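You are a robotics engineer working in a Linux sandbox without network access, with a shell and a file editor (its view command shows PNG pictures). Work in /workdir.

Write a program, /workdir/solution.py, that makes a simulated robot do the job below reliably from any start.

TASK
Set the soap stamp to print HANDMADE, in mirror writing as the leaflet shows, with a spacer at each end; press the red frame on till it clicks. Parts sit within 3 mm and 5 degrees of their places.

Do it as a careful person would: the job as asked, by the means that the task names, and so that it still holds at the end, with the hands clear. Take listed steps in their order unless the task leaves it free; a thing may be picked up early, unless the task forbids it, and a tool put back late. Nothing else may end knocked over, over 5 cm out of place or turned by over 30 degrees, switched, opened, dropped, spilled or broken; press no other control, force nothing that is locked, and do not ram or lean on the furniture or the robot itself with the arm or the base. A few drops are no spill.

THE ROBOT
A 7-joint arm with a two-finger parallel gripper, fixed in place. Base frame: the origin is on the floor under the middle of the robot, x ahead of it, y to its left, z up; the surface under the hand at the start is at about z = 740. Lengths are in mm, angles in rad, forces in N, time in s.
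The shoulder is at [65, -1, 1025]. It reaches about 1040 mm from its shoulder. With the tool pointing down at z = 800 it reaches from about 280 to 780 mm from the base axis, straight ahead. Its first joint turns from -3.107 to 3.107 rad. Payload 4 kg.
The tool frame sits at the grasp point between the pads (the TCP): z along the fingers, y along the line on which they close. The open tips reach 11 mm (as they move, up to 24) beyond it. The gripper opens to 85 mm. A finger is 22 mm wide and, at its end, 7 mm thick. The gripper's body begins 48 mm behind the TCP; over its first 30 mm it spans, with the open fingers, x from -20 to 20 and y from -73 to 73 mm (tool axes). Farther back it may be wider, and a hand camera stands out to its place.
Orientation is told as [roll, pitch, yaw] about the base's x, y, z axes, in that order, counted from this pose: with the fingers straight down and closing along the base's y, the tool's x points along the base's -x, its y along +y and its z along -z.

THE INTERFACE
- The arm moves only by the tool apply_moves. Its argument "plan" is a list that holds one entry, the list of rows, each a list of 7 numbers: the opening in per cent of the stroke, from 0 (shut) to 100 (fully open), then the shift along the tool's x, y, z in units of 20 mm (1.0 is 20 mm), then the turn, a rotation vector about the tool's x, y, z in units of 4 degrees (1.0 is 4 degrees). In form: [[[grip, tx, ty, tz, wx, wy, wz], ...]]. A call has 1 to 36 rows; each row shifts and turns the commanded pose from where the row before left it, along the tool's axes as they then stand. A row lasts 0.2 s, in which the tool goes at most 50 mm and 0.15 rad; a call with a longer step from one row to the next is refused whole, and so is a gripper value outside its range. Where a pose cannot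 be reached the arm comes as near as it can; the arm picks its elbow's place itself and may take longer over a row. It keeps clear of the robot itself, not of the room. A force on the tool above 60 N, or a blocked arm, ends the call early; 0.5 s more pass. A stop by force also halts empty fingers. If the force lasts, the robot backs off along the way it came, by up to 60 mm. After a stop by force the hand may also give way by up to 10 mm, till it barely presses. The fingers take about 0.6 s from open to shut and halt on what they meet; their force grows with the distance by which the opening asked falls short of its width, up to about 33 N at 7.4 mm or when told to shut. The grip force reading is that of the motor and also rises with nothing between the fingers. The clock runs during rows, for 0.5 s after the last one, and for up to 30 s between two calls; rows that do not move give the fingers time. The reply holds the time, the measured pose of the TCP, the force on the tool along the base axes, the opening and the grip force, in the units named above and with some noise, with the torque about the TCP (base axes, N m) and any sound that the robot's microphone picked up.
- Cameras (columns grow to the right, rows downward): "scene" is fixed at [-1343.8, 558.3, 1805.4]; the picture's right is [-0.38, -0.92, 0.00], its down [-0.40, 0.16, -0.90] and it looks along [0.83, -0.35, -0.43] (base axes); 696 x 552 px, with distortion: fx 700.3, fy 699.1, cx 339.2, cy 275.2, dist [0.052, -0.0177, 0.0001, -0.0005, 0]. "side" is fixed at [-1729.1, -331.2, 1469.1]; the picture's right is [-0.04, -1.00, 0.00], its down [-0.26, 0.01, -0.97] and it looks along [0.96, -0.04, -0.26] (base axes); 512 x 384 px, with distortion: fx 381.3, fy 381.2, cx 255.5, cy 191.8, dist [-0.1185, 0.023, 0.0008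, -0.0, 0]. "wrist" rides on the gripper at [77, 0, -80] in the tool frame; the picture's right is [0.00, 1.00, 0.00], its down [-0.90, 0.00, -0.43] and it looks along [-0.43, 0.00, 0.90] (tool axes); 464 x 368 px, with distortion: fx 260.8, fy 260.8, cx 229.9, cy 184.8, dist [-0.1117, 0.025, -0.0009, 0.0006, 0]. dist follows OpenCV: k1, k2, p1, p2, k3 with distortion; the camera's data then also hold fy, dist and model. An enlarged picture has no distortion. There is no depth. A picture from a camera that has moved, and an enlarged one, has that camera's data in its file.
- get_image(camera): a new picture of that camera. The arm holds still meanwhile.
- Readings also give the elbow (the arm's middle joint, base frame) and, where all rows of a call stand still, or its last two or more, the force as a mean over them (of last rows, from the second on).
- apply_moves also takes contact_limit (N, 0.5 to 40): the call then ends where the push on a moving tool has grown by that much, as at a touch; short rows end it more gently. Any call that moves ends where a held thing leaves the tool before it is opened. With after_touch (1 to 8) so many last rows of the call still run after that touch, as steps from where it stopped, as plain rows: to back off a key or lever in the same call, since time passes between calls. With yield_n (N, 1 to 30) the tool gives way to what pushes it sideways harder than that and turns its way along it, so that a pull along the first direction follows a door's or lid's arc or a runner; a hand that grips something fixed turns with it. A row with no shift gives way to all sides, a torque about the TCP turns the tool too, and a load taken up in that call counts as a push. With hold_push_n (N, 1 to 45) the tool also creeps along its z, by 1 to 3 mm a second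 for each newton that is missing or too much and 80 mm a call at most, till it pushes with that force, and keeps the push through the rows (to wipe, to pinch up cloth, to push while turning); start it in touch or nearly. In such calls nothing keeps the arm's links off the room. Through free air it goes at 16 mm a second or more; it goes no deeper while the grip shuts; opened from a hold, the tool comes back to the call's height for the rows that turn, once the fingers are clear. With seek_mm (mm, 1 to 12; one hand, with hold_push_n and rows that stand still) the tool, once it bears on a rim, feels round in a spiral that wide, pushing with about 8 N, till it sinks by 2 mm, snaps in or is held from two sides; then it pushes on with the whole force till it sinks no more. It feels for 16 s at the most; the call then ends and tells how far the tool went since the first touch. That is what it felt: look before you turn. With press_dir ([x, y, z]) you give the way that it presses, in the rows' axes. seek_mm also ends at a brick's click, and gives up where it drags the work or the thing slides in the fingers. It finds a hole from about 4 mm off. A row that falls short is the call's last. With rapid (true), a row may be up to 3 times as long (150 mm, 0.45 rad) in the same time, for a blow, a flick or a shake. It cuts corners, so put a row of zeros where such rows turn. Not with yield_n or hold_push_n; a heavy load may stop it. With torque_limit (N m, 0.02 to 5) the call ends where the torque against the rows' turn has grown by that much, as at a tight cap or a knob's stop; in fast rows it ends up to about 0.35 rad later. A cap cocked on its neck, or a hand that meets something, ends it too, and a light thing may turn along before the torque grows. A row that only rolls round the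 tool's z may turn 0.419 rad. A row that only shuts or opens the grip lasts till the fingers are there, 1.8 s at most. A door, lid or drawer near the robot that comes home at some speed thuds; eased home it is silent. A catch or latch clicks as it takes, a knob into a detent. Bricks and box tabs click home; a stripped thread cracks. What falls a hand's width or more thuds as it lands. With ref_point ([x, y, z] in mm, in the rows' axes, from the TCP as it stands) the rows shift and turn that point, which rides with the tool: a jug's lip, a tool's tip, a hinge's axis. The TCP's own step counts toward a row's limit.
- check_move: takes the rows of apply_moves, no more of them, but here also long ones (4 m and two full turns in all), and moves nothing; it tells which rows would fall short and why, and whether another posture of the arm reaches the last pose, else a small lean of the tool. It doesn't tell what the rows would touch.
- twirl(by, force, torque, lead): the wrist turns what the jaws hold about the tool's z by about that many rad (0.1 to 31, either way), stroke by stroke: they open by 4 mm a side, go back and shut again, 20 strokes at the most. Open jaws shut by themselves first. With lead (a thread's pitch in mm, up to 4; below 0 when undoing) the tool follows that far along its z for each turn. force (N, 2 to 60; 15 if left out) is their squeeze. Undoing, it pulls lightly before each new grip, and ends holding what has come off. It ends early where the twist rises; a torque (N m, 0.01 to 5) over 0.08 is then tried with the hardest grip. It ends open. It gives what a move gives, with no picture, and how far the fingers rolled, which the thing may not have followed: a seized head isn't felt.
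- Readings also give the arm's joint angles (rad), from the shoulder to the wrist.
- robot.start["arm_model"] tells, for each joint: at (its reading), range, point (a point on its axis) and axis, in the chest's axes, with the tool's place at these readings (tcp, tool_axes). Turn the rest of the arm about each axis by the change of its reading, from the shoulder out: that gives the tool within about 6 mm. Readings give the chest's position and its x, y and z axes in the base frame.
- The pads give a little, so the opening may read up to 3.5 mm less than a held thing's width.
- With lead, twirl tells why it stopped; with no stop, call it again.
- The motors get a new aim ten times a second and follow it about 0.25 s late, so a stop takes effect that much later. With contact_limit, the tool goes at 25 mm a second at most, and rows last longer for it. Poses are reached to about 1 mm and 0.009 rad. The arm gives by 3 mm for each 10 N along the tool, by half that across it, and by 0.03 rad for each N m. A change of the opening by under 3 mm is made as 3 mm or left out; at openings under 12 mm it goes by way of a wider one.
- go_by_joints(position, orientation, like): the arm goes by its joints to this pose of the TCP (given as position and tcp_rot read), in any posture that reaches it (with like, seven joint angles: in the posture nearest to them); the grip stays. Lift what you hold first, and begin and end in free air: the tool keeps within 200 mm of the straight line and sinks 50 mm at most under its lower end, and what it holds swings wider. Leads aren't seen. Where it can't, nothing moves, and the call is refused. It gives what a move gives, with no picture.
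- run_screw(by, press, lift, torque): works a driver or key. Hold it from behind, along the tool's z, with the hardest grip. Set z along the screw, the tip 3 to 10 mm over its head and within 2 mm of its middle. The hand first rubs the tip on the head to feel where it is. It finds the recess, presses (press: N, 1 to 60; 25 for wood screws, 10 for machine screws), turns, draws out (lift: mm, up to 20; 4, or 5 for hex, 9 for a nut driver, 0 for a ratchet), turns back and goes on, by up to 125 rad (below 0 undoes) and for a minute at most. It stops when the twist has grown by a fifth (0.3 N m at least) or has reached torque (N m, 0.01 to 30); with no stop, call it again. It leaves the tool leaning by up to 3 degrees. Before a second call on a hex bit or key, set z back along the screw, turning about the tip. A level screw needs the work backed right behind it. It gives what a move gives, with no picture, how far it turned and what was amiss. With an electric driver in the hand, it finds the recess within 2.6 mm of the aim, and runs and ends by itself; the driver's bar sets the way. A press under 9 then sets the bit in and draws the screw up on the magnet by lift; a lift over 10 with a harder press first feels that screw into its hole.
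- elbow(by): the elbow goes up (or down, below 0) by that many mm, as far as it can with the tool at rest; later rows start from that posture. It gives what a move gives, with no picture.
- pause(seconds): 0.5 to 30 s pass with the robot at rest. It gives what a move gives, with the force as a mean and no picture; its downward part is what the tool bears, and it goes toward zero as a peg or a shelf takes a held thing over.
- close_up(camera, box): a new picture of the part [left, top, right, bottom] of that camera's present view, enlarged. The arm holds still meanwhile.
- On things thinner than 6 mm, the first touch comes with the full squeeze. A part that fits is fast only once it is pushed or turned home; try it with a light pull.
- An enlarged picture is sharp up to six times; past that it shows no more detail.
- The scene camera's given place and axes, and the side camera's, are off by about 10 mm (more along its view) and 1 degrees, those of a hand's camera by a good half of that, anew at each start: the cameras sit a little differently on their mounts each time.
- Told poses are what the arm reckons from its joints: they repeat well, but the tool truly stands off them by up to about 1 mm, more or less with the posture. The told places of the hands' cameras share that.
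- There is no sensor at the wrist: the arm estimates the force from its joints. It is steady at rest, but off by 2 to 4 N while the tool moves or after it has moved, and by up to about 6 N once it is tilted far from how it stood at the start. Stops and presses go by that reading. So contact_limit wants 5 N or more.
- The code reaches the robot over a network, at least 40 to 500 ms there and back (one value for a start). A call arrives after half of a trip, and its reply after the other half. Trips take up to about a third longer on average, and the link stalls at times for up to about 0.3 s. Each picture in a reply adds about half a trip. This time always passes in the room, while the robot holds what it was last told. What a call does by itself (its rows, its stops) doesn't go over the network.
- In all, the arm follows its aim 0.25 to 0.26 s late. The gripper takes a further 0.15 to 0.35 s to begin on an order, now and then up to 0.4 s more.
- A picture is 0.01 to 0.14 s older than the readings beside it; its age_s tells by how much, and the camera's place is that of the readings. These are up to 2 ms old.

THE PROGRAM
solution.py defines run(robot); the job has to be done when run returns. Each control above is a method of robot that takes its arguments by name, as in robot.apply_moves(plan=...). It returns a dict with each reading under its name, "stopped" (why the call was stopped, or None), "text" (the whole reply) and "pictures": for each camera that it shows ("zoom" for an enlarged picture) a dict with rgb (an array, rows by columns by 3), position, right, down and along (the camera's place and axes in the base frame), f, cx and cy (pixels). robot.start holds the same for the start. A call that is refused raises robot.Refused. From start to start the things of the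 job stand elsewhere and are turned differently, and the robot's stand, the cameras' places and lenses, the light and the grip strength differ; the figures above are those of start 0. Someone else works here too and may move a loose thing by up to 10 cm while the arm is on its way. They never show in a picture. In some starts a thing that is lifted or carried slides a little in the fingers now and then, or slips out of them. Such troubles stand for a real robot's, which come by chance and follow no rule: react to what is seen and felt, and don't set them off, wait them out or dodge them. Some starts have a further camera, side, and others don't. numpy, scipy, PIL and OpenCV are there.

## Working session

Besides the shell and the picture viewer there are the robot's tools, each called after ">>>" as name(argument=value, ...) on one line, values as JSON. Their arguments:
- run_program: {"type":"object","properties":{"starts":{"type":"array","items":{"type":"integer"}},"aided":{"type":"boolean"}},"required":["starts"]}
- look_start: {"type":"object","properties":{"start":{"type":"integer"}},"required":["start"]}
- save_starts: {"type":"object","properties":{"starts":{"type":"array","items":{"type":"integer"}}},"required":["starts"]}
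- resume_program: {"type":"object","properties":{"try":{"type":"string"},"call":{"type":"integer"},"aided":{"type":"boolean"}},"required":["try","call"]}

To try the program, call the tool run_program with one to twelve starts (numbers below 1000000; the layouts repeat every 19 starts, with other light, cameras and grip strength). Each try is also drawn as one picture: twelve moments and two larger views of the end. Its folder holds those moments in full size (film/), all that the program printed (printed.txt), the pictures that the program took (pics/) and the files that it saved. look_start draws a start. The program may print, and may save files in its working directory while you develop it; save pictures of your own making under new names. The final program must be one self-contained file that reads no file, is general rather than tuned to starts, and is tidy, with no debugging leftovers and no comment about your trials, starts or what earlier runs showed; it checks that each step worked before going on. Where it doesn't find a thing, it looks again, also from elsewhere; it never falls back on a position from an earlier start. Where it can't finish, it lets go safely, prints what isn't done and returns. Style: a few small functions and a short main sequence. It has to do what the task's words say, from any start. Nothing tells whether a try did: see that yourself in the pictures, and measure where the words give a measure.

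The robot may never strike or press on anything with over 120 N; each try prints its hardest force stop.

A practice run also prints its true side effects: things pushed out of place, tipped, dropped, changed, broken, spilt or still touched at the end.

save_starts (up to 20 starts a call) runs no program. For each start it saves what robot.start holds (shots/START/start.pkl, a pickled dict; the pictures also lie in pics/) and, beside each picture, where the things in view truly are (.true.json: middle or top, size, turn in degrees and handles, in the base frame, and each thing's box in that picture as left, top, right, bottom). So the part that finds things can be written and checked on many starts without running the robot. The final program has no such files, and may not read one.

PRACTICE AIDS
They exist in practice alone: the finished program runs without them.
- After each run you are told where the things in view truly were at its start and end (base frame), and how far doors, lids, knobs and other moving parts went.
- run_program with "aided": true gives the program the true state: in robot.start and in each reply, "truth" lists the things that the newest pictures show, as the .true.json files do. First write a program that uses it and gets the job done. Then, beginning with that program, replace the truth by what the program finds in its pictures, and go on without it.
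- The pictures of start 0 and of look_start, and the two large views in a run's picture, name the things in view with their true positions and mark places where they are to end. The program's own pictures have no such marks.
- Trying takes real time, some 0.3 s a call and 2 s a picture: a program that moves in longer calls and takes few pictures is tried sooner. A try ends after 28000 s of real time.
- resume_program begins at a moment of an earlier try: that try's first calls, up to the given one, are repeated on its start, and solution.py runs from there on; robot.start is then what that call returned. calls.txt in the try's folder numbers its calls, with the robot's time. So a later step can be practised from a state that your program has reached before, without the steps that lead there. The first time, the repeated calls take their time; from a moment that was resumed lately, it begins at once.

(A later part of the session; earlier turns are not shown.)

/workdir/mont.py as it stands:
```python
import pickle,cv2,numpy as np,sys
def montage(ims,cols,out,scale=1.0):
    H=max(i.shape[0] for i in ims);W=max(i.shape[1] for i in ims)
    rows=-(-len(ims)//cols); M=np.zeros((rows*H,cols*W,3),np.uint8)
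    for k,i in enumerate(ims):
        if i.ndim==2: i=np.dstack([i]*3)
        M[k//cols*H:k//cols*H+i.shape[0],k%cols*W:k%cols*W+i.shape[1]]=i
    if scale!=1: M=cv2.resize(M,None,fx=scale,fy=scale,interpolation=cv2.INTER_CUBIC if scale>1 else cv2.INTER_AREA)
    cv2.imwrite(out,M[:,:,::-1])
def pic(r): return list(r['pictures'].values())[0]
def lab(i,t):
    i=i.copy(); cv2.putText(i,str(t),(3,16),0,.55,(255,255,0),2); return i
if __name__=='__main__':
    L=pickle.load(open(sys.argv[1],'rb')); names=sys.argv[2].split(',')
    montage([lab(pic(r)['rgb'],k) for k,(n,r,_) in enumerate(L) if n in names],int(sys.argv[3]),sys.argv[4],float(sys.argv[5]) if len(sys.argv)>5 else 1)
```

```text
go [456.2 547.5 855.6] err [-0.6  0.2  0.5] [-0.14 -0.08 -0.02] F [0.6, -1.3, 0.5] w 85.2 0.0 None 29.5 [1.061, 1.072, 0.384, 0.721, -0.339, 1.391, 0.501]
go [430.3 499.4 882.3] err [ 0.3 -0.8 -0.1] [-0.04  0.04  0.13] F [0.7, -0.6, 0.8] w 85.2 0.2 None 32.2 [1.004, 1.152, 0.431, 0.485, -0.396, 1.794, -0.021]
go [434.6 537.5 862.8] err [-0.2  0.5  0.7] [-0.11 -0.03 -0.05] F [0.0, -1.7, -0.3] w 85.2 0.0 None 34.9 [1.395, 0.906, 0.689, 1.248, -0.417, 0.915, -0.499]
go [461.4 536.6 864.6] err [-0.6  0.3 -0.2] [-0.2  -0.04  0.28] F [1.4, -1.1, 0.2] w 85.2 0.0 None 38.2 [1.164, 1.101, 0.784, 0.757, -0.682, 1.466, -1.435]
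go [442.9 554.5 892.5] err [-0.4  0.2  0.2] [ 0.07 -0.24 -0.12] F [0.0, -1.4, 0.5] w 85.2 0.0 None 40.3 [1.278, 1.189, 0.908, 0.506, -0.518, 1.644, -1.653]
go [386.8 461.6 950. ] err [-0.4  0.2 -0.1] [-0.12 -0.12  0.3 ] F [1.1, -0.6, 0.0] w 85.2 0.0 None 44.4 [1.225, 0.714, 0.534, 1.201, -0.349, 1.316, 0.077]
go [386.8 461.6 950. ] err [-0.2  0.1  0.2] [ 0.   -0.16  0.14] F [0.9, -0.8, 0.2] w 85.2 0.0 None 48.5 [1.044, 0.679, 0.173, 1.194, -0.112, 1.276, 1.482]
go [386.8 461.6 980. ] err [-0.2 -0.2  0.6] [-0.22 -0.02  0.02] F [-0.9, -0.4, -1.5] w 85.2 0.1 None 52.0 [1.124, 0.463, 0.037, 1.552, 0.337, 0.857, 2.211]
go [386.8 461.6 850. ] err [-0.2  0.4 -0.2] [-0.16 -0.    0.19] F [0.9, -1.1, 1.0] w 0.0 26.9 None 55.9 [1.037, 0.785, 0.152, 1.335, -0.122, 1.031, 1.494]
go [247.7 663.2 837.5] err [-1.1 -0.2  0.1] [-0.11 -0.07  0.21] F [1.2, -1.9, -0.7] w 84.8 0.0 None 58.9 [1.321, 1.127, 0.099, 0.627, -0.091, 1.393, 1.36]
go [274.2 665.  867.7] err [-0.5 -0.4  0.1] [-0.05  0.03  0.21] F [0.6, -0.5, -0.3] w 84.8 0.0 None 60.8 [1.278, 1.154, 0.098, 0.475, -0.089, 1.518, 1.388]
go [620.  346.7 847.6] err [ 0.2  0.2 -0.3] [-0.2   0.06  0.18] F [0.2, -1.5, 0.6] w 84.8 0.0 None 64.9 [0.609, 1.019, 0.159, 0.841, -0.138, 1.295, 1.766]
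go [604.  279.7 847.6] err [-0.2  0.  -0.2] [-0.16  0.02  0.18] F [1.5, -0.6, 0.6] w 84.8 0.1 None 66.8 [0.539, 0.89, 0.14, 1.121, -0.117, 1.141, 1.854]
[{'name': 'leaflet', 'centre': [630.0, 743.0, 873.0], 'size': [420.0, 193.0, 265.0], 'yaw': -48.0, 'tilt': 0, 'foot_top_z': [740.0, 1005.0]}]

start 9: the program ran to its end; ended at 61 s after 47 calls; force stops 0; side effects: none; picture: runs/005_start9/film.png
truly, at the start (base frame, mm): steel stamp block middle [456.0, 363.0, 755.0], turned 77.0 degrees; letter e block middle [665.0, 177.0, 756.0], turned -45.0 degrees; letter d block middle [626.0, 139.0, 756.0], turned -45.0 degrees; letter a block middle [686.0, 79.0, 756.0], turned -45.0 degrees; letter m block middle [605.0, 236.0, 756.0], turned -45.0 degrees; letter d block middle [724.0, 117.0, 756.0], turned -45.0 degrees; letter n block middle [567.0, 198.0, 756.0], turned -45.0 degrees; letter a block middle [694.0, 147.0, 756.0], turned -45.0 degrees; letter h block middle [656.0, 109.0, 756.0], turned -45.0 degrees; blank spacer middle [279.0, 522.0, 755.0], turned -33.0 degrees; blank spacer middle [330.0, 490.0, 755.0], turned -33.0 degrees; red keeper frame middle [334.0, 552.0, 749.0], turned -33.0 degrees; letter t block middle [597.0, 168.0, 756.0], turned -45.0 degrees; type tray middle [645.0, 158.0, 745.0], turned -45.0 degrees; letter l block middle [635.0, 206.0, 756.0], turned -45.0 degrees; wing nut middle [856.0, 78.0, 758.0], turned -135.0 degrees
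truly, at the end (base frame, mm): steel stamp block middle [456.0, 363.0, 755.0], turned 77.0 degrees; letter e block middle [665.0, 177.0, 756.0], turned -45.0 degrees; letter d block middle [626.0, 139.0, 756.0], turned -45.0 degrees; letter a block middle [686.0, 79.0, 756.0], turned -45.0 degrees; letter m block middle [605.0, 236.0, 756.0], turned -45.0 degrees; letter d block middle [724.0, 117.0, 756.0], turned -45.0 degrees; letter n block middle [567.0, 198.0, 756.0], turned -45.0 degrees; letter a block middle [694.0, 147.0, 756.0], turned -45.0 degrees; letter h block middle [656.0, 109.0, 756.0], turned -45.0 degrees; blank spacer middle [279.0, 522.0, 755.0], turned -33.0 degrees; blank spacer middle [330.0, 490.0, 755.0], turned -33.0 degrees; red keeper frame middle [334.0, 552.0, 749.0], turned -33.0 degrees; type tray middle [645.0, 158.0, 745.0], turned -45.0 degrees; letter t block middle [597.0, 168.0, 756.0], turned -45.0 degrees; letter l block middle [635.0, 206.0, 756.0], turned -45.0 degrees; wing nut middle [856.0, 78.0, 758.0], turned -135.0 degrees
86, -0.703, 1.518, 0.394, 1.18, 1.271]
go [440.5 378.5 891.7] err [0.2 0.8 0.9] [ 0.04 -0.2  -0.09] F [-0.4, 1.6, -1.4] w 85.2 0.2 None 22.0 [0.44, 0.766, -0.634, 1.389, 0.473, 1.138, 1.216]
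go [428.9 390.1 857.4] err [0.2 0.4 1.5] [ 0.08 -0.08 -0.17] F [-1.9, 1.0, -1.2] w 85.2 0.0 None 24.0 [0.728, 0.808, -0.461, 1.403, 0.675, 1.176, 0.953]
go [457.2 367.5 855.6] err [ 0.6 -0.1  0.4] [ 0.18 -0.23 -0.08] F [-1.5, 0.9, -2.1] w 85.2 0.0 None 27.0 [0.529, 0.763, -0.384, 1.426, 0.312, 1.007, 0.326]
go [493.3 400.3 882.3] err [-0.2  0.7  0.7] [-0.03 -0.36  0.08] F [-1.0, -0.4, -3.1] w 85.2 0.1 None 29.1 [0.679, 1.03, -0.227, 0.752, 0.19, 1.621, -0.049]
go [435.6 357.5 862.8] err [0.4 0.4 0.6] [ 0.21 -0.36 -0.03] F [-0.9, -0.2, -2.1] w 85.2 0.0 None 31.5 [0.857, 0.55, -0.003, 1.819, 0.339, 0.543, -0.871]
go [462.4 356.6 864.6] err [0.6 0.6 0.6] [0.08 0.08 0.28] F [-1.4, -1.0, -1.6] w 85.2 0.1 None 34.4 [0.791, 0.709, 0.119, 1.435, -0.094, 1.005, -1.431]
go [444.1 374.9 892.5] err [ 0.3 -0.2  0. ] [-0.08 -0.08 -0.01] F [-1.1, 0.1, -0.9] w 85.2 0.1 None 36.9 [1.103, 0.709, 0.286, 1.403, 0.131, 1.082, -1.728]
go [387.6 308.6 950. ] err [ 1.  -0.6  0.3] [-0.08 -0.08  0.01] F [0.6, 2.5, -1.3] w 85.2 0.1 None 40.7 [0.588, 0.44, -0.237, 1.632, 0.115, 1.084, -0.072]
go [387.6 308.6 950. ] err [ 1.  -0.9  0.5] [ 0.04 -0.04  0.08] F [-0.9, -0.1, -2.3] w 85.2 0.1 None 44.4 [0.337, 0.503, -0.621, 1.623, 0.316, 1.117, 1.318]
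go [387.6 308.6 980. ] err [ 0.4 -0.4  0.1] [-0.1  -0.34 -0.09] F [-1.8, 0.1, -1.6] w 85.2 0.1 None 47.5 [0.218, 0.291, -0.84, 1.943, 0.681, 0.78, 2.047]
go [387.6 308.6 850. ] err [ 1.  -0.7  0.4] [-0.2  -0.2   0.19] F [-0.5, 0.1, -1.6] w 0.0 31.6 None 51.1 [0.391, 0.642, -0.55, 1.765, 0.433, 0.859, 1.216]
go [278.7 522.2 837.5] err [0.  0.3 0.1] [ 0.1  -0.06 -0.  ] F [-2.5, 0.2, -1.3] w 85.2 0.0 None 53.6 [0.888, 0.878, -0.553, 1.33, 0.482, 1.066, 1.056]
go [319.2 561.6 867.7] err [ 0.1 -0.5 -0.3] [ 0.16  0.03 -0.  ] F [-1.5, -0.2, -0.2] w 85.2 0.1 None 55.2 [0.904, 0.953, -0.555, 1.047, 0.468, 1.255, 1.161]
go [661.7 180.3 847.6] err [1.2 0.2 0.7] [ 0.08 -0.24  0.19] F [-0.4, 1.1, -1.3] w 85.2 0.2 None 59.1 [0.075, 0.991, -0.529, 1.016, 0.464, 1.236, 1.813]
go [652.7 112.3 847.6] err [ 1.2 -0.1  1.9] [ 0.08 -0.24  0.19] F [-0.5, 0.3, -1.2] w 85.2 0.1 None 60.8 [-0.059, 0.935, -0.539, 1.145, 0.464, 1.173, 1.888]
[{'name': 'leaflet', 'centre': [717.0, 522.0, 873.0], 'size': [420.0, 193.0, 265.0], 'yaw': -61.0, 'tilt': 0, 'foot_top_z': [740.0, 1005.0]}]

start 10: the program ran to its end; ended at 63 s after 47 calls; force stops 0; side effects: none; picture: runs/005_start10/film.png
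truly, at the start (base frame, mm): steel stamp block middle [443.0, 397.0, 755.0], turned -123.0 degrees; letter e block middle [618.0, 207.0, 756.0], turned -50.0 degrees; letter d block middle [577.0, 172.0, 756.0], turned -50.0 degrees; letter a block middle [631.0, 108.0, 756.0], turned -50.0 degrees; letter m block middle [564.0, 271.0, 756.0], turned -50.0 degrees; letter d block middle [672.0, 142.0, 756.0], turned -50.0 degrees; letter n block middle [523.0, 236.0, 756.0], turned -50.0 degrees; letter a block middle [645.0, 175.0, 756.0], turned -50.0 degrees; letter h block middle [604.0, 140.0, 756.0], turned -50.0 degrees; blank spacer middle [261.0, 515.0, 755.0], turned -47.0 degrees; blank spacer middle [302.0, 471.0, 755.0], turned -47.0 degrees; red keeper frame middle [321.0, 531.0, 749.0], turned -47.0 degrees; letter t block middle [550.0, 204.0, 756.0], turned -50.0 degrees; letter l block middle [591.0, 239.0, 756.0], turned -50.0 degrees; type tray middle [597.0, 189.0, 745.0], turned -50.0 degrees; frame tray middle [303.0, 514.0, 745.0], turned -47.0 degrees
truly, at the end (base frame, mm): steel stamp block middle [443.0, 397.0, 755.0], turned -123.0 degrees; letter e block middle [618.0, 207.0, 756.0], turned -50.0 degrees; letter d block middle [577.0, 172.0, 756.0], turned -50.0 degrees; letter a block middle [631.0, 108.0, 756.0], turned -50.0 degrees; letter m block middle [564.0, 271.0, 756.0], turned -50.0 degrees; letter d block middle [672.0, 142.0, 756.0], turned -50.0 degrees; letter n block middle [523.0, 236.0, 756.0], turned -50.0 degrees; letter a block middle [645.0, 175.0, 756.0], turned -50.0 degrees; letter h block middle [604.0, 140.0, 756.0], turned -50.0 degrees; blank spacer middle [261.0, 515.0, 755.0], turned -47.0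 degrees; blank spacer middle [302.0, 471.0, 755.0], turned -47.0 degrees; red keeper frame middle [321.0, 531.0, 749.0], turned -47.0 degrees; type tray middle [597.0, 189.0, 745.0], turned -50.0 degrees; letter t block middle [550.0, 204.0, 756.0], turned -50.0 degrees; letter l block middle [591.0, 239.0, 756.0], turned -50.0 degrees; wing nut middle [821.0, 114.0, 758.0], turned -135.0 degrees
0.7 [0.541, 0.553, -0.428, 1.48, 0.239, 1.159, 1.347]
go [427.5 412.5 891.7] err [-0.2 -0.4  0.4] [0.   0.   0.02] F [-0.4, 0.1, 0.8] w 85.1 0.0 None 22.2 [0.628, 0.744, -0.393, 1.332, 0.291, 1.122, 1.304]
go [415.9 424.1 857.4] err [-0.4 -0.3  0.2] [-0.   -0.16  0.06] F [1.3, 0.4, 0.1] w 85.1 0.0 None 24.1 [0.911, 0.813, -0.229, 1.323, 0.501, 1.159, 1.044]
go [444.2 401.5 855.6] err [ 0.6 -0.3  0.3] [0.03 0.11 0.09] F [-0.6, 2.0, 0.6] w 85.1 0.0 None 27.3 [0.74, 0.763, -0.115, 1.365, 0.091, 1.019, 0.44]
go [480.3 434.3 882.3] err [ 0.1  0.4 -0. ] [-0.16 -0.08 -0.06] F [-0.2, -0.5, -0.2] w 85.1 0.1 None 29.6 [0.806, 1.075, 0.023, 0.63, -0.019, 1.688, -0.007]
go [422.6 391.5 862.8] err [-0.3 -0.1  0.1] [-0.09 -0.08  0.3 ] F [0.4, 1.7, 0.5] w 85.1 0.0 None 32.2 [1.11, 0.588, 0.272, 1.759, 0.051, 0.567, -0.674]
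go [449.4 390.6 864.6] err [ 0.1 -0.6  0. ] [-0.08 -0.08  0.1 ] F [-0.7, 0.7, 0.6] w 85.1 0.1 None 35.4 [1.014, 0.756, 0.414, 1.391, -0.321, 1.061, -1.326]
go [431.1 408.9 892.5] err [ 0.2 -0.5  0. ] [-0.09 -0.32  0.04] F [0.2, 0.4, 0.8] w 85.1 0.1 None 37.3 [1.314, 0.794, 0.604, 1.33, -0.124, 1.136, -1.59]
go [376.6 337.4 950. ] err [ 0.1 -0.8  0.4] [-0.12 -0.12  0.24] F [-0.8, 0.5, 0.5] w 85.1 0.1 None 41.2 [0.871, 0.449, 0.082, 1.599, -0.035, 1.096, 0.007]
go [376.6 337.4 950. ] err [ 0.6 -1.1  0.6] [-0.08 -0.08  0.08] F [-1.1, 0.1, -0.4] w 85.1 0.1 None 45.1 [0.625, 0.469, -0.281, 1.587, 0.143, 1.105, 1.417]
go [376.6 337.4 980. ] err [ 0.6 -0.1  0.9] [0.06 0.14 0.16] F [-1.0, 1.2, -0.9] w 85.1 0.1 None 48.5 [0.581, 0.262, -0.471, 1.899, 0.538, 0.756, 2.124]
go [376.6 337.4 850. ] err [ 0.6 -0.3  0.3] [ 0.08 -0.08 -0.03] F [-0.5, 1.9, 1.4] w 0.0 22.8 None 52.2 [0.646, 0.607, -0.253, 1.731, 0.197, 0.826, 1.367]
go [260.7 515.3 837.5] err [-0.1 -0.8  0.3] [-0.25 -0.07  0.02] F [0.3, -1.1, 0.3] w 85.1 0.1 None 54.8 [1.08, 0.789, -0.211, 1.395, 0.182, 0.981, 0.988]
go [309.  543.9 867.7] err [ 0.6 -0.6  0. ] [-0.16  0.01 -0.1 ] F [-1.2, 0.4, 1.1] w 85.1 0.1 None 56.5 [1.035, 0.85, -0.218, 1.154, 0.18, 1.157, 1.068]
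go [615.  210.6 847.6] err [1.4 0.2 0.6] [ 0.07 -0.09  0.1 ] F [-1.3, 0.2, 0.3] w 85.1 0.1 None 60.2 [0.25, 0.864, -0.227, 1.197, 0.192, 1.098, 1.784]
go [601.  143.6 847.6] err [1.1 0.5 0.1] [ 0.15 -0.18  0.1 ] F [-0.5, 2.7, 0.2] w 85.1 0.1 None 62.1 [0.127, 0.794, -0.241, 1.353, 0.201, 1.016, 1.868]
[{'name': 'leaflet', 'centre': [616.0, 604.0, 873.0], 'size': [420.0, 193.0, 265.0], 'yaw': -43.0, 'tilt': 0, 'foot_top_z': [740.0, 1005.0]}]

start 11: the program ran to its end; ended at 59 s after 47 calls; force stops 0; side effects: none; picture: runs/005_start11/film.png
truly, at the start (base frame, mm): steel stamp block middle [530.0, 426.0, 755.0], turned -35.0 degrees; letter e block middle [698.0, 281.0, 756.0], turned -44.0 degrees; letter d block middle [660.0, 242.0, 756.0], turned -44.0 degrees; letter a block middle [721.0, 184.0, 756.0], turned -44.0 degrees; letter m block middle [637.0, 340.0, 756.0], turned -44.0 degrees; letter d block middle [758.0, 223.0, 756.0], turned -44.0 degrees; letter n block middle [600.0, 301.0, 756.0], turned -44.0 degrees; letter a block middle [728.0, 252.0, 756.0], turned -44.0 degrees; letter h block middle [690.0, 213.0, 756.0], turned -44.0 degrees; blank spacer middle [304.0, 551.0, 755.0], turned -8.0 degrees; blank spacer middle [363.0, 542.0, 755.0], turned -8.0 degrees; red keeper frame middle [341.0, 601.0, 749.0], turned -8.0 degrees
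truly, at the end (base frame, mm): steel stamp block middle [530.0, 426.0, 755.0], turned -35.0 degrees; letter e block middle [698.0, 281.0, 756.0], turned -44.0 degrees; letter d block middle [660.0, 242.0, 756.0], turned -44.0 degrees; letter a block middle [721.0, 184.0, 756.0], turned -44.0 degrees; letter m block middle [637.0, 340.0, 756.0], turned -44.0 degrees; letter d block middle [758.0, 223.0, 756.0], turned -44.0 degrees; letter n block middle [600.0, 301.0, 756.0], turned -44.0 degrees; letter a block middle [728.0, 252.0, 756.0], turned -44.0 degrees; letter h block middle [690.0, 213.0, 756.0], turned -44.0 degrees; blank spacer middle [304.0, 551.0, 755.0], turned -8.0 degrees; blank spacer middle [363.0, 542.0, 755.0], turned -8.0 degrees; red keeper frame middle [341.0, 601.0, 749.0], turned -8.0 degrees; type tray middle [679.0, 262.0, 745.0], turned -44.0 degrees; letter t block middle [630.0, 272.0, 756.0], turned -44.0 degrees; letter l block middle [667.0, 310.0, 756.0], turned -44.0 degrees; wing nut middle [892.0, 185.0, 758.0], turned -135.0 degrees
2, 0.899, -1.035, 1.155, 0.742, 1.461, 1.141]
go [514.5 441.5 891.7] err [-0.9  0.2 -0.7] [-0.2   0.2   0.19] F [-1.4, 0.8, 0.6] w 85.0 0.1 None 20.9 [0.456, 1.073, -0.951, 0.908, 0.803, 1.468, 1.203]
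go [502.9 453.1 857.4] err [-1.2  0.2  0.4] [ 0.32 -0.07 -0.01] F [-0.4, 1.3, 0.6] w 85.0 0.0 None 22.6 [0.658, 1.086, -0.784, 0.951, 0.962, 1.477, 1.019]
go [531.2 430.5 855.6] err [-0.8  0.2 -0.4] [-0.16  0.28  0.21] F [-0.5, 1.2, 0.3] w 85.0 0.1 None 25.7 [0.457, 1.077, -0.798, 0.939, 0.698, 1.358, 0.223]
go [518.8 418.6 882.3] err [-1.8  0.4 -0.5] [-0.04  0.2   0.15] F [-0.9, 1.8, -0.7] w 85.0 0.1 None 27.8 [0.627, 1.204, -0.658, 0.457, 0.578, 1.817, -0.115]
go [509.6 420.5 862.8] err [-0.7  0.3 -0.3] [-0.13  0.26  0.2 ] F [-1.7, 1.3, 0.9] w 85.0 0.1 None 30.2 [0.548, 0.794, -0.506, 1.438, 0.723, 0.852, -1.066]
go [536.4 419.6 864.6] err [-1.   0.4 -0.6] [-0.   -0.16 -0.01] F [-1.4, 1.7, -0.1] w 85.0 0.1 None 33.1 [0.571, 0.963, -0.38, 0.967, 0.328, 1.262, -1.684]
go [518.1 437.9 892.5] err [-0.5  0.3 -0.2] [-0.04  0.2   0.05] F [-1.6, 0.0, 0.1] w 85.0 0.1 None 34.8 [0.815, 0.946, -0.232, 0.918, 0.49, 1.375, -1.861]
go [450.5 362.1 950. ] err [-0.1 -0.2  0. ] [0.24 0.08 0.41] F [-0.9, 1.8, 0.3] w 85.0 0.0 None 38.6 [0.333, 0.733, -0.789, 1.314, 0.513, 1.299, -0.333]
go [450.5 362.1 950. ] err [-0.2 -0.3  0. ] [0.16 0.16 0.02] F [-1.5, 0.7, 2.4] w 85.0 0.2 None 42.3 [0.213, 0.876, -1.147, 1.307, 0.784, 1.431, 1.049]
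go [450.5 362.1 980. ] err [-0.8 -0.2 -0.1] [-0.19  0.05  0.45] F [-2.2, 2.3, 1.3] w 85.0 0.0 None 45.5 [0.086, 0.763, -1.358, 1.689, 1.166, 1.227, 1.801]
go [450.5 362.1 850. ] err [-0.9  0.2 -0.5] [-0.24  0.08  0.19] F [-1.0, 1.0, 0.6] w 0.0 25.9 None 49.0 [0.22, 0.997, -1.075, 1.447, 0.897, 1.237, 0.96]
go [303.6 551.1 837.5] err [-1.4  0.  -0.5] [-0.13  0.31  0.27] F [-1.6, 1.0, -0.5] w 85.0 0.1 None 51.5 [0.728, 1.143, -1.105, 1.145, 0.974, 1.37, 1.3]
go [323.6 603.4 867.7] err [-1.4 -0.4  0.5] [-0.   -0.    0.32] F [-2.7, 0.4, 1.1] w 85.0 0.0 None 53.0 [0.859, 1.194, -1.107, 0.798, 0.981, 1.531, 1.454]
go [694.6 284.3 847.6] err [ 0.1  0.2 -0.3] [0.16 0.17 0.17] F [-1.2, 0.2, 0.8] w 85.0 0.1 None 56.8 [0.234, 1.279, -1.03, 0.522, 0.96, 1.574, 1.703]
go [686.6 216.3 847.6] err [ 0.2  0.6 -0.3] [0.24 0.09 0.17] F [-2.1, 2.2, 0.8] w 85.0 0.1 None 58.3 [0.042, 1.216, -1.066, 0.789, 0.965, 1.492, 1.663]
[{'name': 'leaflet', 'centre': [735.0, 645.0, 873.0], 'size': [420.0, 193.0, 265.0], 'yaw': -31.0, 'tilt': 0, 'foot_top_z': [740.0, 1005.0]}]

start 12: the program ran to its end; ended at 52 s after 47 calls; force stops 0; side effects: none; picture: runs/005_start12/film.png
truly, at the start (base frame, mm): steel stamp block middle [459.0, 481.0, 755.0], turned -173.0 degrees; letter e block middle [653.0, 315.0, 756.0], turned -50.0 degrees; letter d block middle [612.0, 280.0, 756.0], turned -50.0 degrees; letter a block middle [666.0, 216.0, 756.0], turned -50.0 degrees; letter m block middle [599.0, 379.0, 756.0], turned -50.0 degrees; letter d block middle [708.0, 251.0, 756.0], turned -50.0 degrees; letter n block middle [558.0, 344.0, 756.0], turned -50.0 degrees; letter a block middle [680.0, 283.0, 756.0], turned -50.0 degrees; letter h block middle [639.0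, 248.0, 756.0], turned -50.0 degrees; blank spacer middle [279.0, 629.0, 755.0], turned -16.0 degrees; blank spacer middle [337.0, 612.0, 755.0], turned -16.0 degrees; red keeper frame middle [323.0, 673.0, 749.0], turned -16.0 degrees; letter t block middle [585.0, 312.0, 756.0], turned -50.0 degrees; letter l block middle [626.0, 347.0, 756.0], turned -50.0 degrees
truly, at the end (base frame, mm): steel stamp block middle [459.0, 481.0, 755.0], turned -173.0 degrees; letter e block middle [653.0, 315.0, 756.0], turned -50.0 degrees; letter d block middle [612.0, 280.0, 756.0], turned -50.0 degrees; letter a block middle [666.0, 216.0, 756.0], turned -50.0 degrees; letter m block middle [599.0, 379.0, 756.0], turned -50.0 degrees; letter d block middle [708.0, 251.0, 756.0], turned -50.0 degrees; letter n block middle [558.0, 344.0, 756.0], turned -50.0 degrees; letter a block middle [680.0, 283.0, 756.0], turned -50.0 degrees; letter h block middle [639.0, 248.0, 756.0], turned -50.0 degrees; blank spacer middle [279.0, 629.0, 755.0], turned -16.0 degrees; blank spacer middle [337.0, 612.0, 755.0], turned -16.0 degrees; red keeper frame middle [323.0, 673.0, 749.0], turned -16.0 degrees; type tray middle [633.0, 298.0, 745.0], turned -50.0 degrees; letter t block middle [585.0, 312.0, 756.0], turned -50.0 degrees; letter l block middle [626.0, 347.0, 756.0], turned -50.0 degrees; wing nut middle [856.0, 220.0, 758.0], turned -135.0 degrees
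 [1.002, 0.665, 0.222, 1.227, -0.14, 1.264, 1.571]
go [443.5 496.5 891.7] err [-0.1  0.  -0.2] [-0.04 -0.2   0.02] F [-1.8, 0.0, 2.4] w 85.2 0.1 None 18.3 [0.995, 0.887, 0.199, 0.981, -0.157, 1.286, 1.531]
go [431.9 508.1 857.4] err [-0.3  0.5  0.2] [-0.13 -0.28 -0.  ] F [-1.0, 0.8, 1.8] w 85.2 0.0 None 19.8 [1.204, 1.002, 0.33, 0.915, 0.023, 1.319, 1.337]
go [460.2 485.5 855.6] err [0.8 0.3 0.1] [ 0.03  0.11 -0.08] F [-1.7, -1.7, -0.5] w 85.2 0.1 None 22.4 [1.049, 0.944, 0.407, 1.019, -0.347, 1.241, 0.623]
go [459.7 475.5 882.3] err [ 0.3 -0.9 -0.7] [-0.36 -0.11  0.1 ] F [1.0, 0.5, 0.9] w 85.2 0.0 None 24.3 [0.963, 1.161, 0.501, 0.482, -0.44, 1.805, 0.049]
go [438.6 475.5 862.8] err [ 0.1 -0.1 -0.4] [-0.15  0.14 -0.05] F [0.0, -1.2, 2.5] w 85.2 0.1 None 26.4 [1.407, 0.82, 0.742, 1.47, -0.478, 0.803, -0.349]
go [465.4 474.6 864.6] err [ 0.3 -0.1 -0.4] [ 0.12 -0.12  0.1 ] F [-0.9, -1.2, 0.4] w 85.2 0.0 None 29.2 [1.211, 1.007, 0.867, 1.058, -0.721, 1.351, -1.246]
go [447.1 492.9 892.5] err [0.6 0.1 0. ] [ 0.16 -0.08  0.04] F [-0.4, 0.7, 3.4] w 85.2 0.2 None 30.6 [1.388, 1.072, 1.002, 0.925, -0.539, 1.44, -1.464]
go [390.2 408.8 950. ] err [ 0.8 -0.8 -0.9] [0.24 0.08 0.24] F [0.0, -0.5, 1.2] w 85.2 0.1 None 34.1 [1.222, 0.627, 0.586, 1.381, -0.354, 1.237, 0.182]
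go [390.2 408.8 950. ] err [ 0.8 -0.1  0.1] [ 0.   -0.    0.14] F [0.3, 0.6, 2.6] w 85.2 0.1 None 37.5 [1.014, 0.59, 0.215, 1.365, -0.127, 1.201, 1.571]
go [390.2 408.8 980. ] err [ 0.4  0.4 -0.3] [-0.2  -0.07  0.08] F [-0.7, -2.1, 3.1] w 85.2 0.1 None 40.4 [1.08, 0.37, 0.063, 1.705, 0.323, 0.778, 2.269]
go [390.2 408.8 850. ] err [ 0.7  0.5 -0.6] [-0.    0.16  0.08] F [-0.3, 0.1, 0.3] w 0.0 28.8 None 43.7 [0.995, 0.707, 0.178, 1.504, -0.145, 0.946, 1.585]
go [278.6 629.1 837.5] err [-0.2 -0.4 -1.2] [ 0.08 -0.14  0.13] F [0.4, -2.0, 1.4] w 85.2 0.0 None 45.9 [1.258, 1.044, 0.066, 0.819, -0.056, 1.279, 1.655]
go [298.4 656.7 867.7] err [-0.1  0.  -0.7] [ 0.08 -0.14  0.01] F [-0.6, -1.1, 0.5] w 85.2 0.0 None 47.2 [1.236, 1.148, 0.066, 0.487, -0.059, 1.504, 1.658]
go [650.  318.6 847.6] err [ 1.  -0.3  0.6] [ 0.    0.   -0.02] F [0.1, -0.9, 1.2] w 85.2 0.0 None 50.8 [0.546, 1.054, 0.168, 0.761, -0.15, 1.335, 1.841]
go [636.  251.6 847.6] err [0.2 0.1 0.3] [ 0.07 -0.09 -0.02] F [-1.1, -2.3, 1.0] w 85.2 0.0 None 52.0 [0.475, 0.93, 0.15, 1.031, -0.131, 1.187, 1.934]
[{'name': 'leaflet', 'centre': [712.0, 651.0, 873.0], 'size': [420.0, 193.0, 265.0], 'yaw': -29.0, 'tilt': 0, 'foot_top_z': [740.0, 1005.0]}]
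```

```bash
cd /workdir; cat > t1.py <<'EOF'
import pickle,glob,numpy as np
from mont import *
ims=[];im2=[]
for s in [0,2,3,4,5,6,7,8,9,10,11,12]:
    T=pickle.load(open(f'runs/005_start{s}/truth.pkl','rb')); L=pickle.load(open(f'runs/005_start{s}/log.pkl','rb'))
    lf=[t for t in T if t['name']=='leaflet'][0]; st=[t for t in T if 'steel' in t['name']][0]; fr=[t for t in T if 'keeper' in t['name']][0]
    n=np.array([np.cos(np.radians(lf['yaw']+90)),np.sin(np.radians(lf['yaw']+90))])
    d=lambda t:(np.array(lf['centre'][:2])-t['centre'][:2])@n-96.5
    print(s,'leaflet foot from stamp %.0f, axis vs normal %.0f; from frame %.0f; foot from shoulder %.0f'%(d(st),(st['yaw']-lf['yaw']-90+90)%180-90,d(fr),d({'centre':[60,0]})))
    if s in (0,8,11): ims+=[lab(pic(r)['rgb'],s) for n,r,l in L if n in('survey',)]+[lab(pic(r)['rgb'],s) for n,r,l in L if n in('farlet',)][:1]
    im2+=[lab(pic(r)['rgb'],s) for n,r,l in L if n in('stampz',)][2:5:2]+[lab(pic(r)['rgb'],s) for n,r,l in L if n in('spacer','letter e')]
montage(ims,4,'v/a.png',.8); montage(im2,8,'v/b.png',.55)
EOF
python3 t1.py
```

```text
0 leaflet foot from stamp 146, axis vs normal 2; from frame 171; foot from shoulder 673
2 leaflet foot from stamp 186, axis vs normal -11; from frame 149; foot from shoulder 750
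3 leaflet foot from stamp 165, axis vs normal 77; from frame 225; foot from shoulder 788
4 leaflet foot from stamp 154, axis vs normal 6; from frame 170; foot from shoulder 686
5 leaflet foot from stamp 155, axis vs normal -81; from frame 167; foot from shoulder 737
6 leaflet foot from stamp 152, axis vs normal 31; from frame 223; foot from shoulder 689
7 leaflet foot from stamp 196, axis vs normal -20; from frame 93; foot from shoulder 685
8 leaflet foot from stamp 167, axis vs normal -28; from frame 179; foot from shoulder 824
9 leaflet foot from stamp 209, axis vs normal 48; from frame 224; foot from shoulder 731
10 leaflet foot from stamp 173, axis vs normal 10; from frame 158; foot from shoulder 724
11 leaflet foot from stamp 197, axis vs normal 86; from frame 144; foot from shoulder 804
12 leaflet foot from stamp 175, axis vs normal -54; from frame 73; foot from shoulder 789
```

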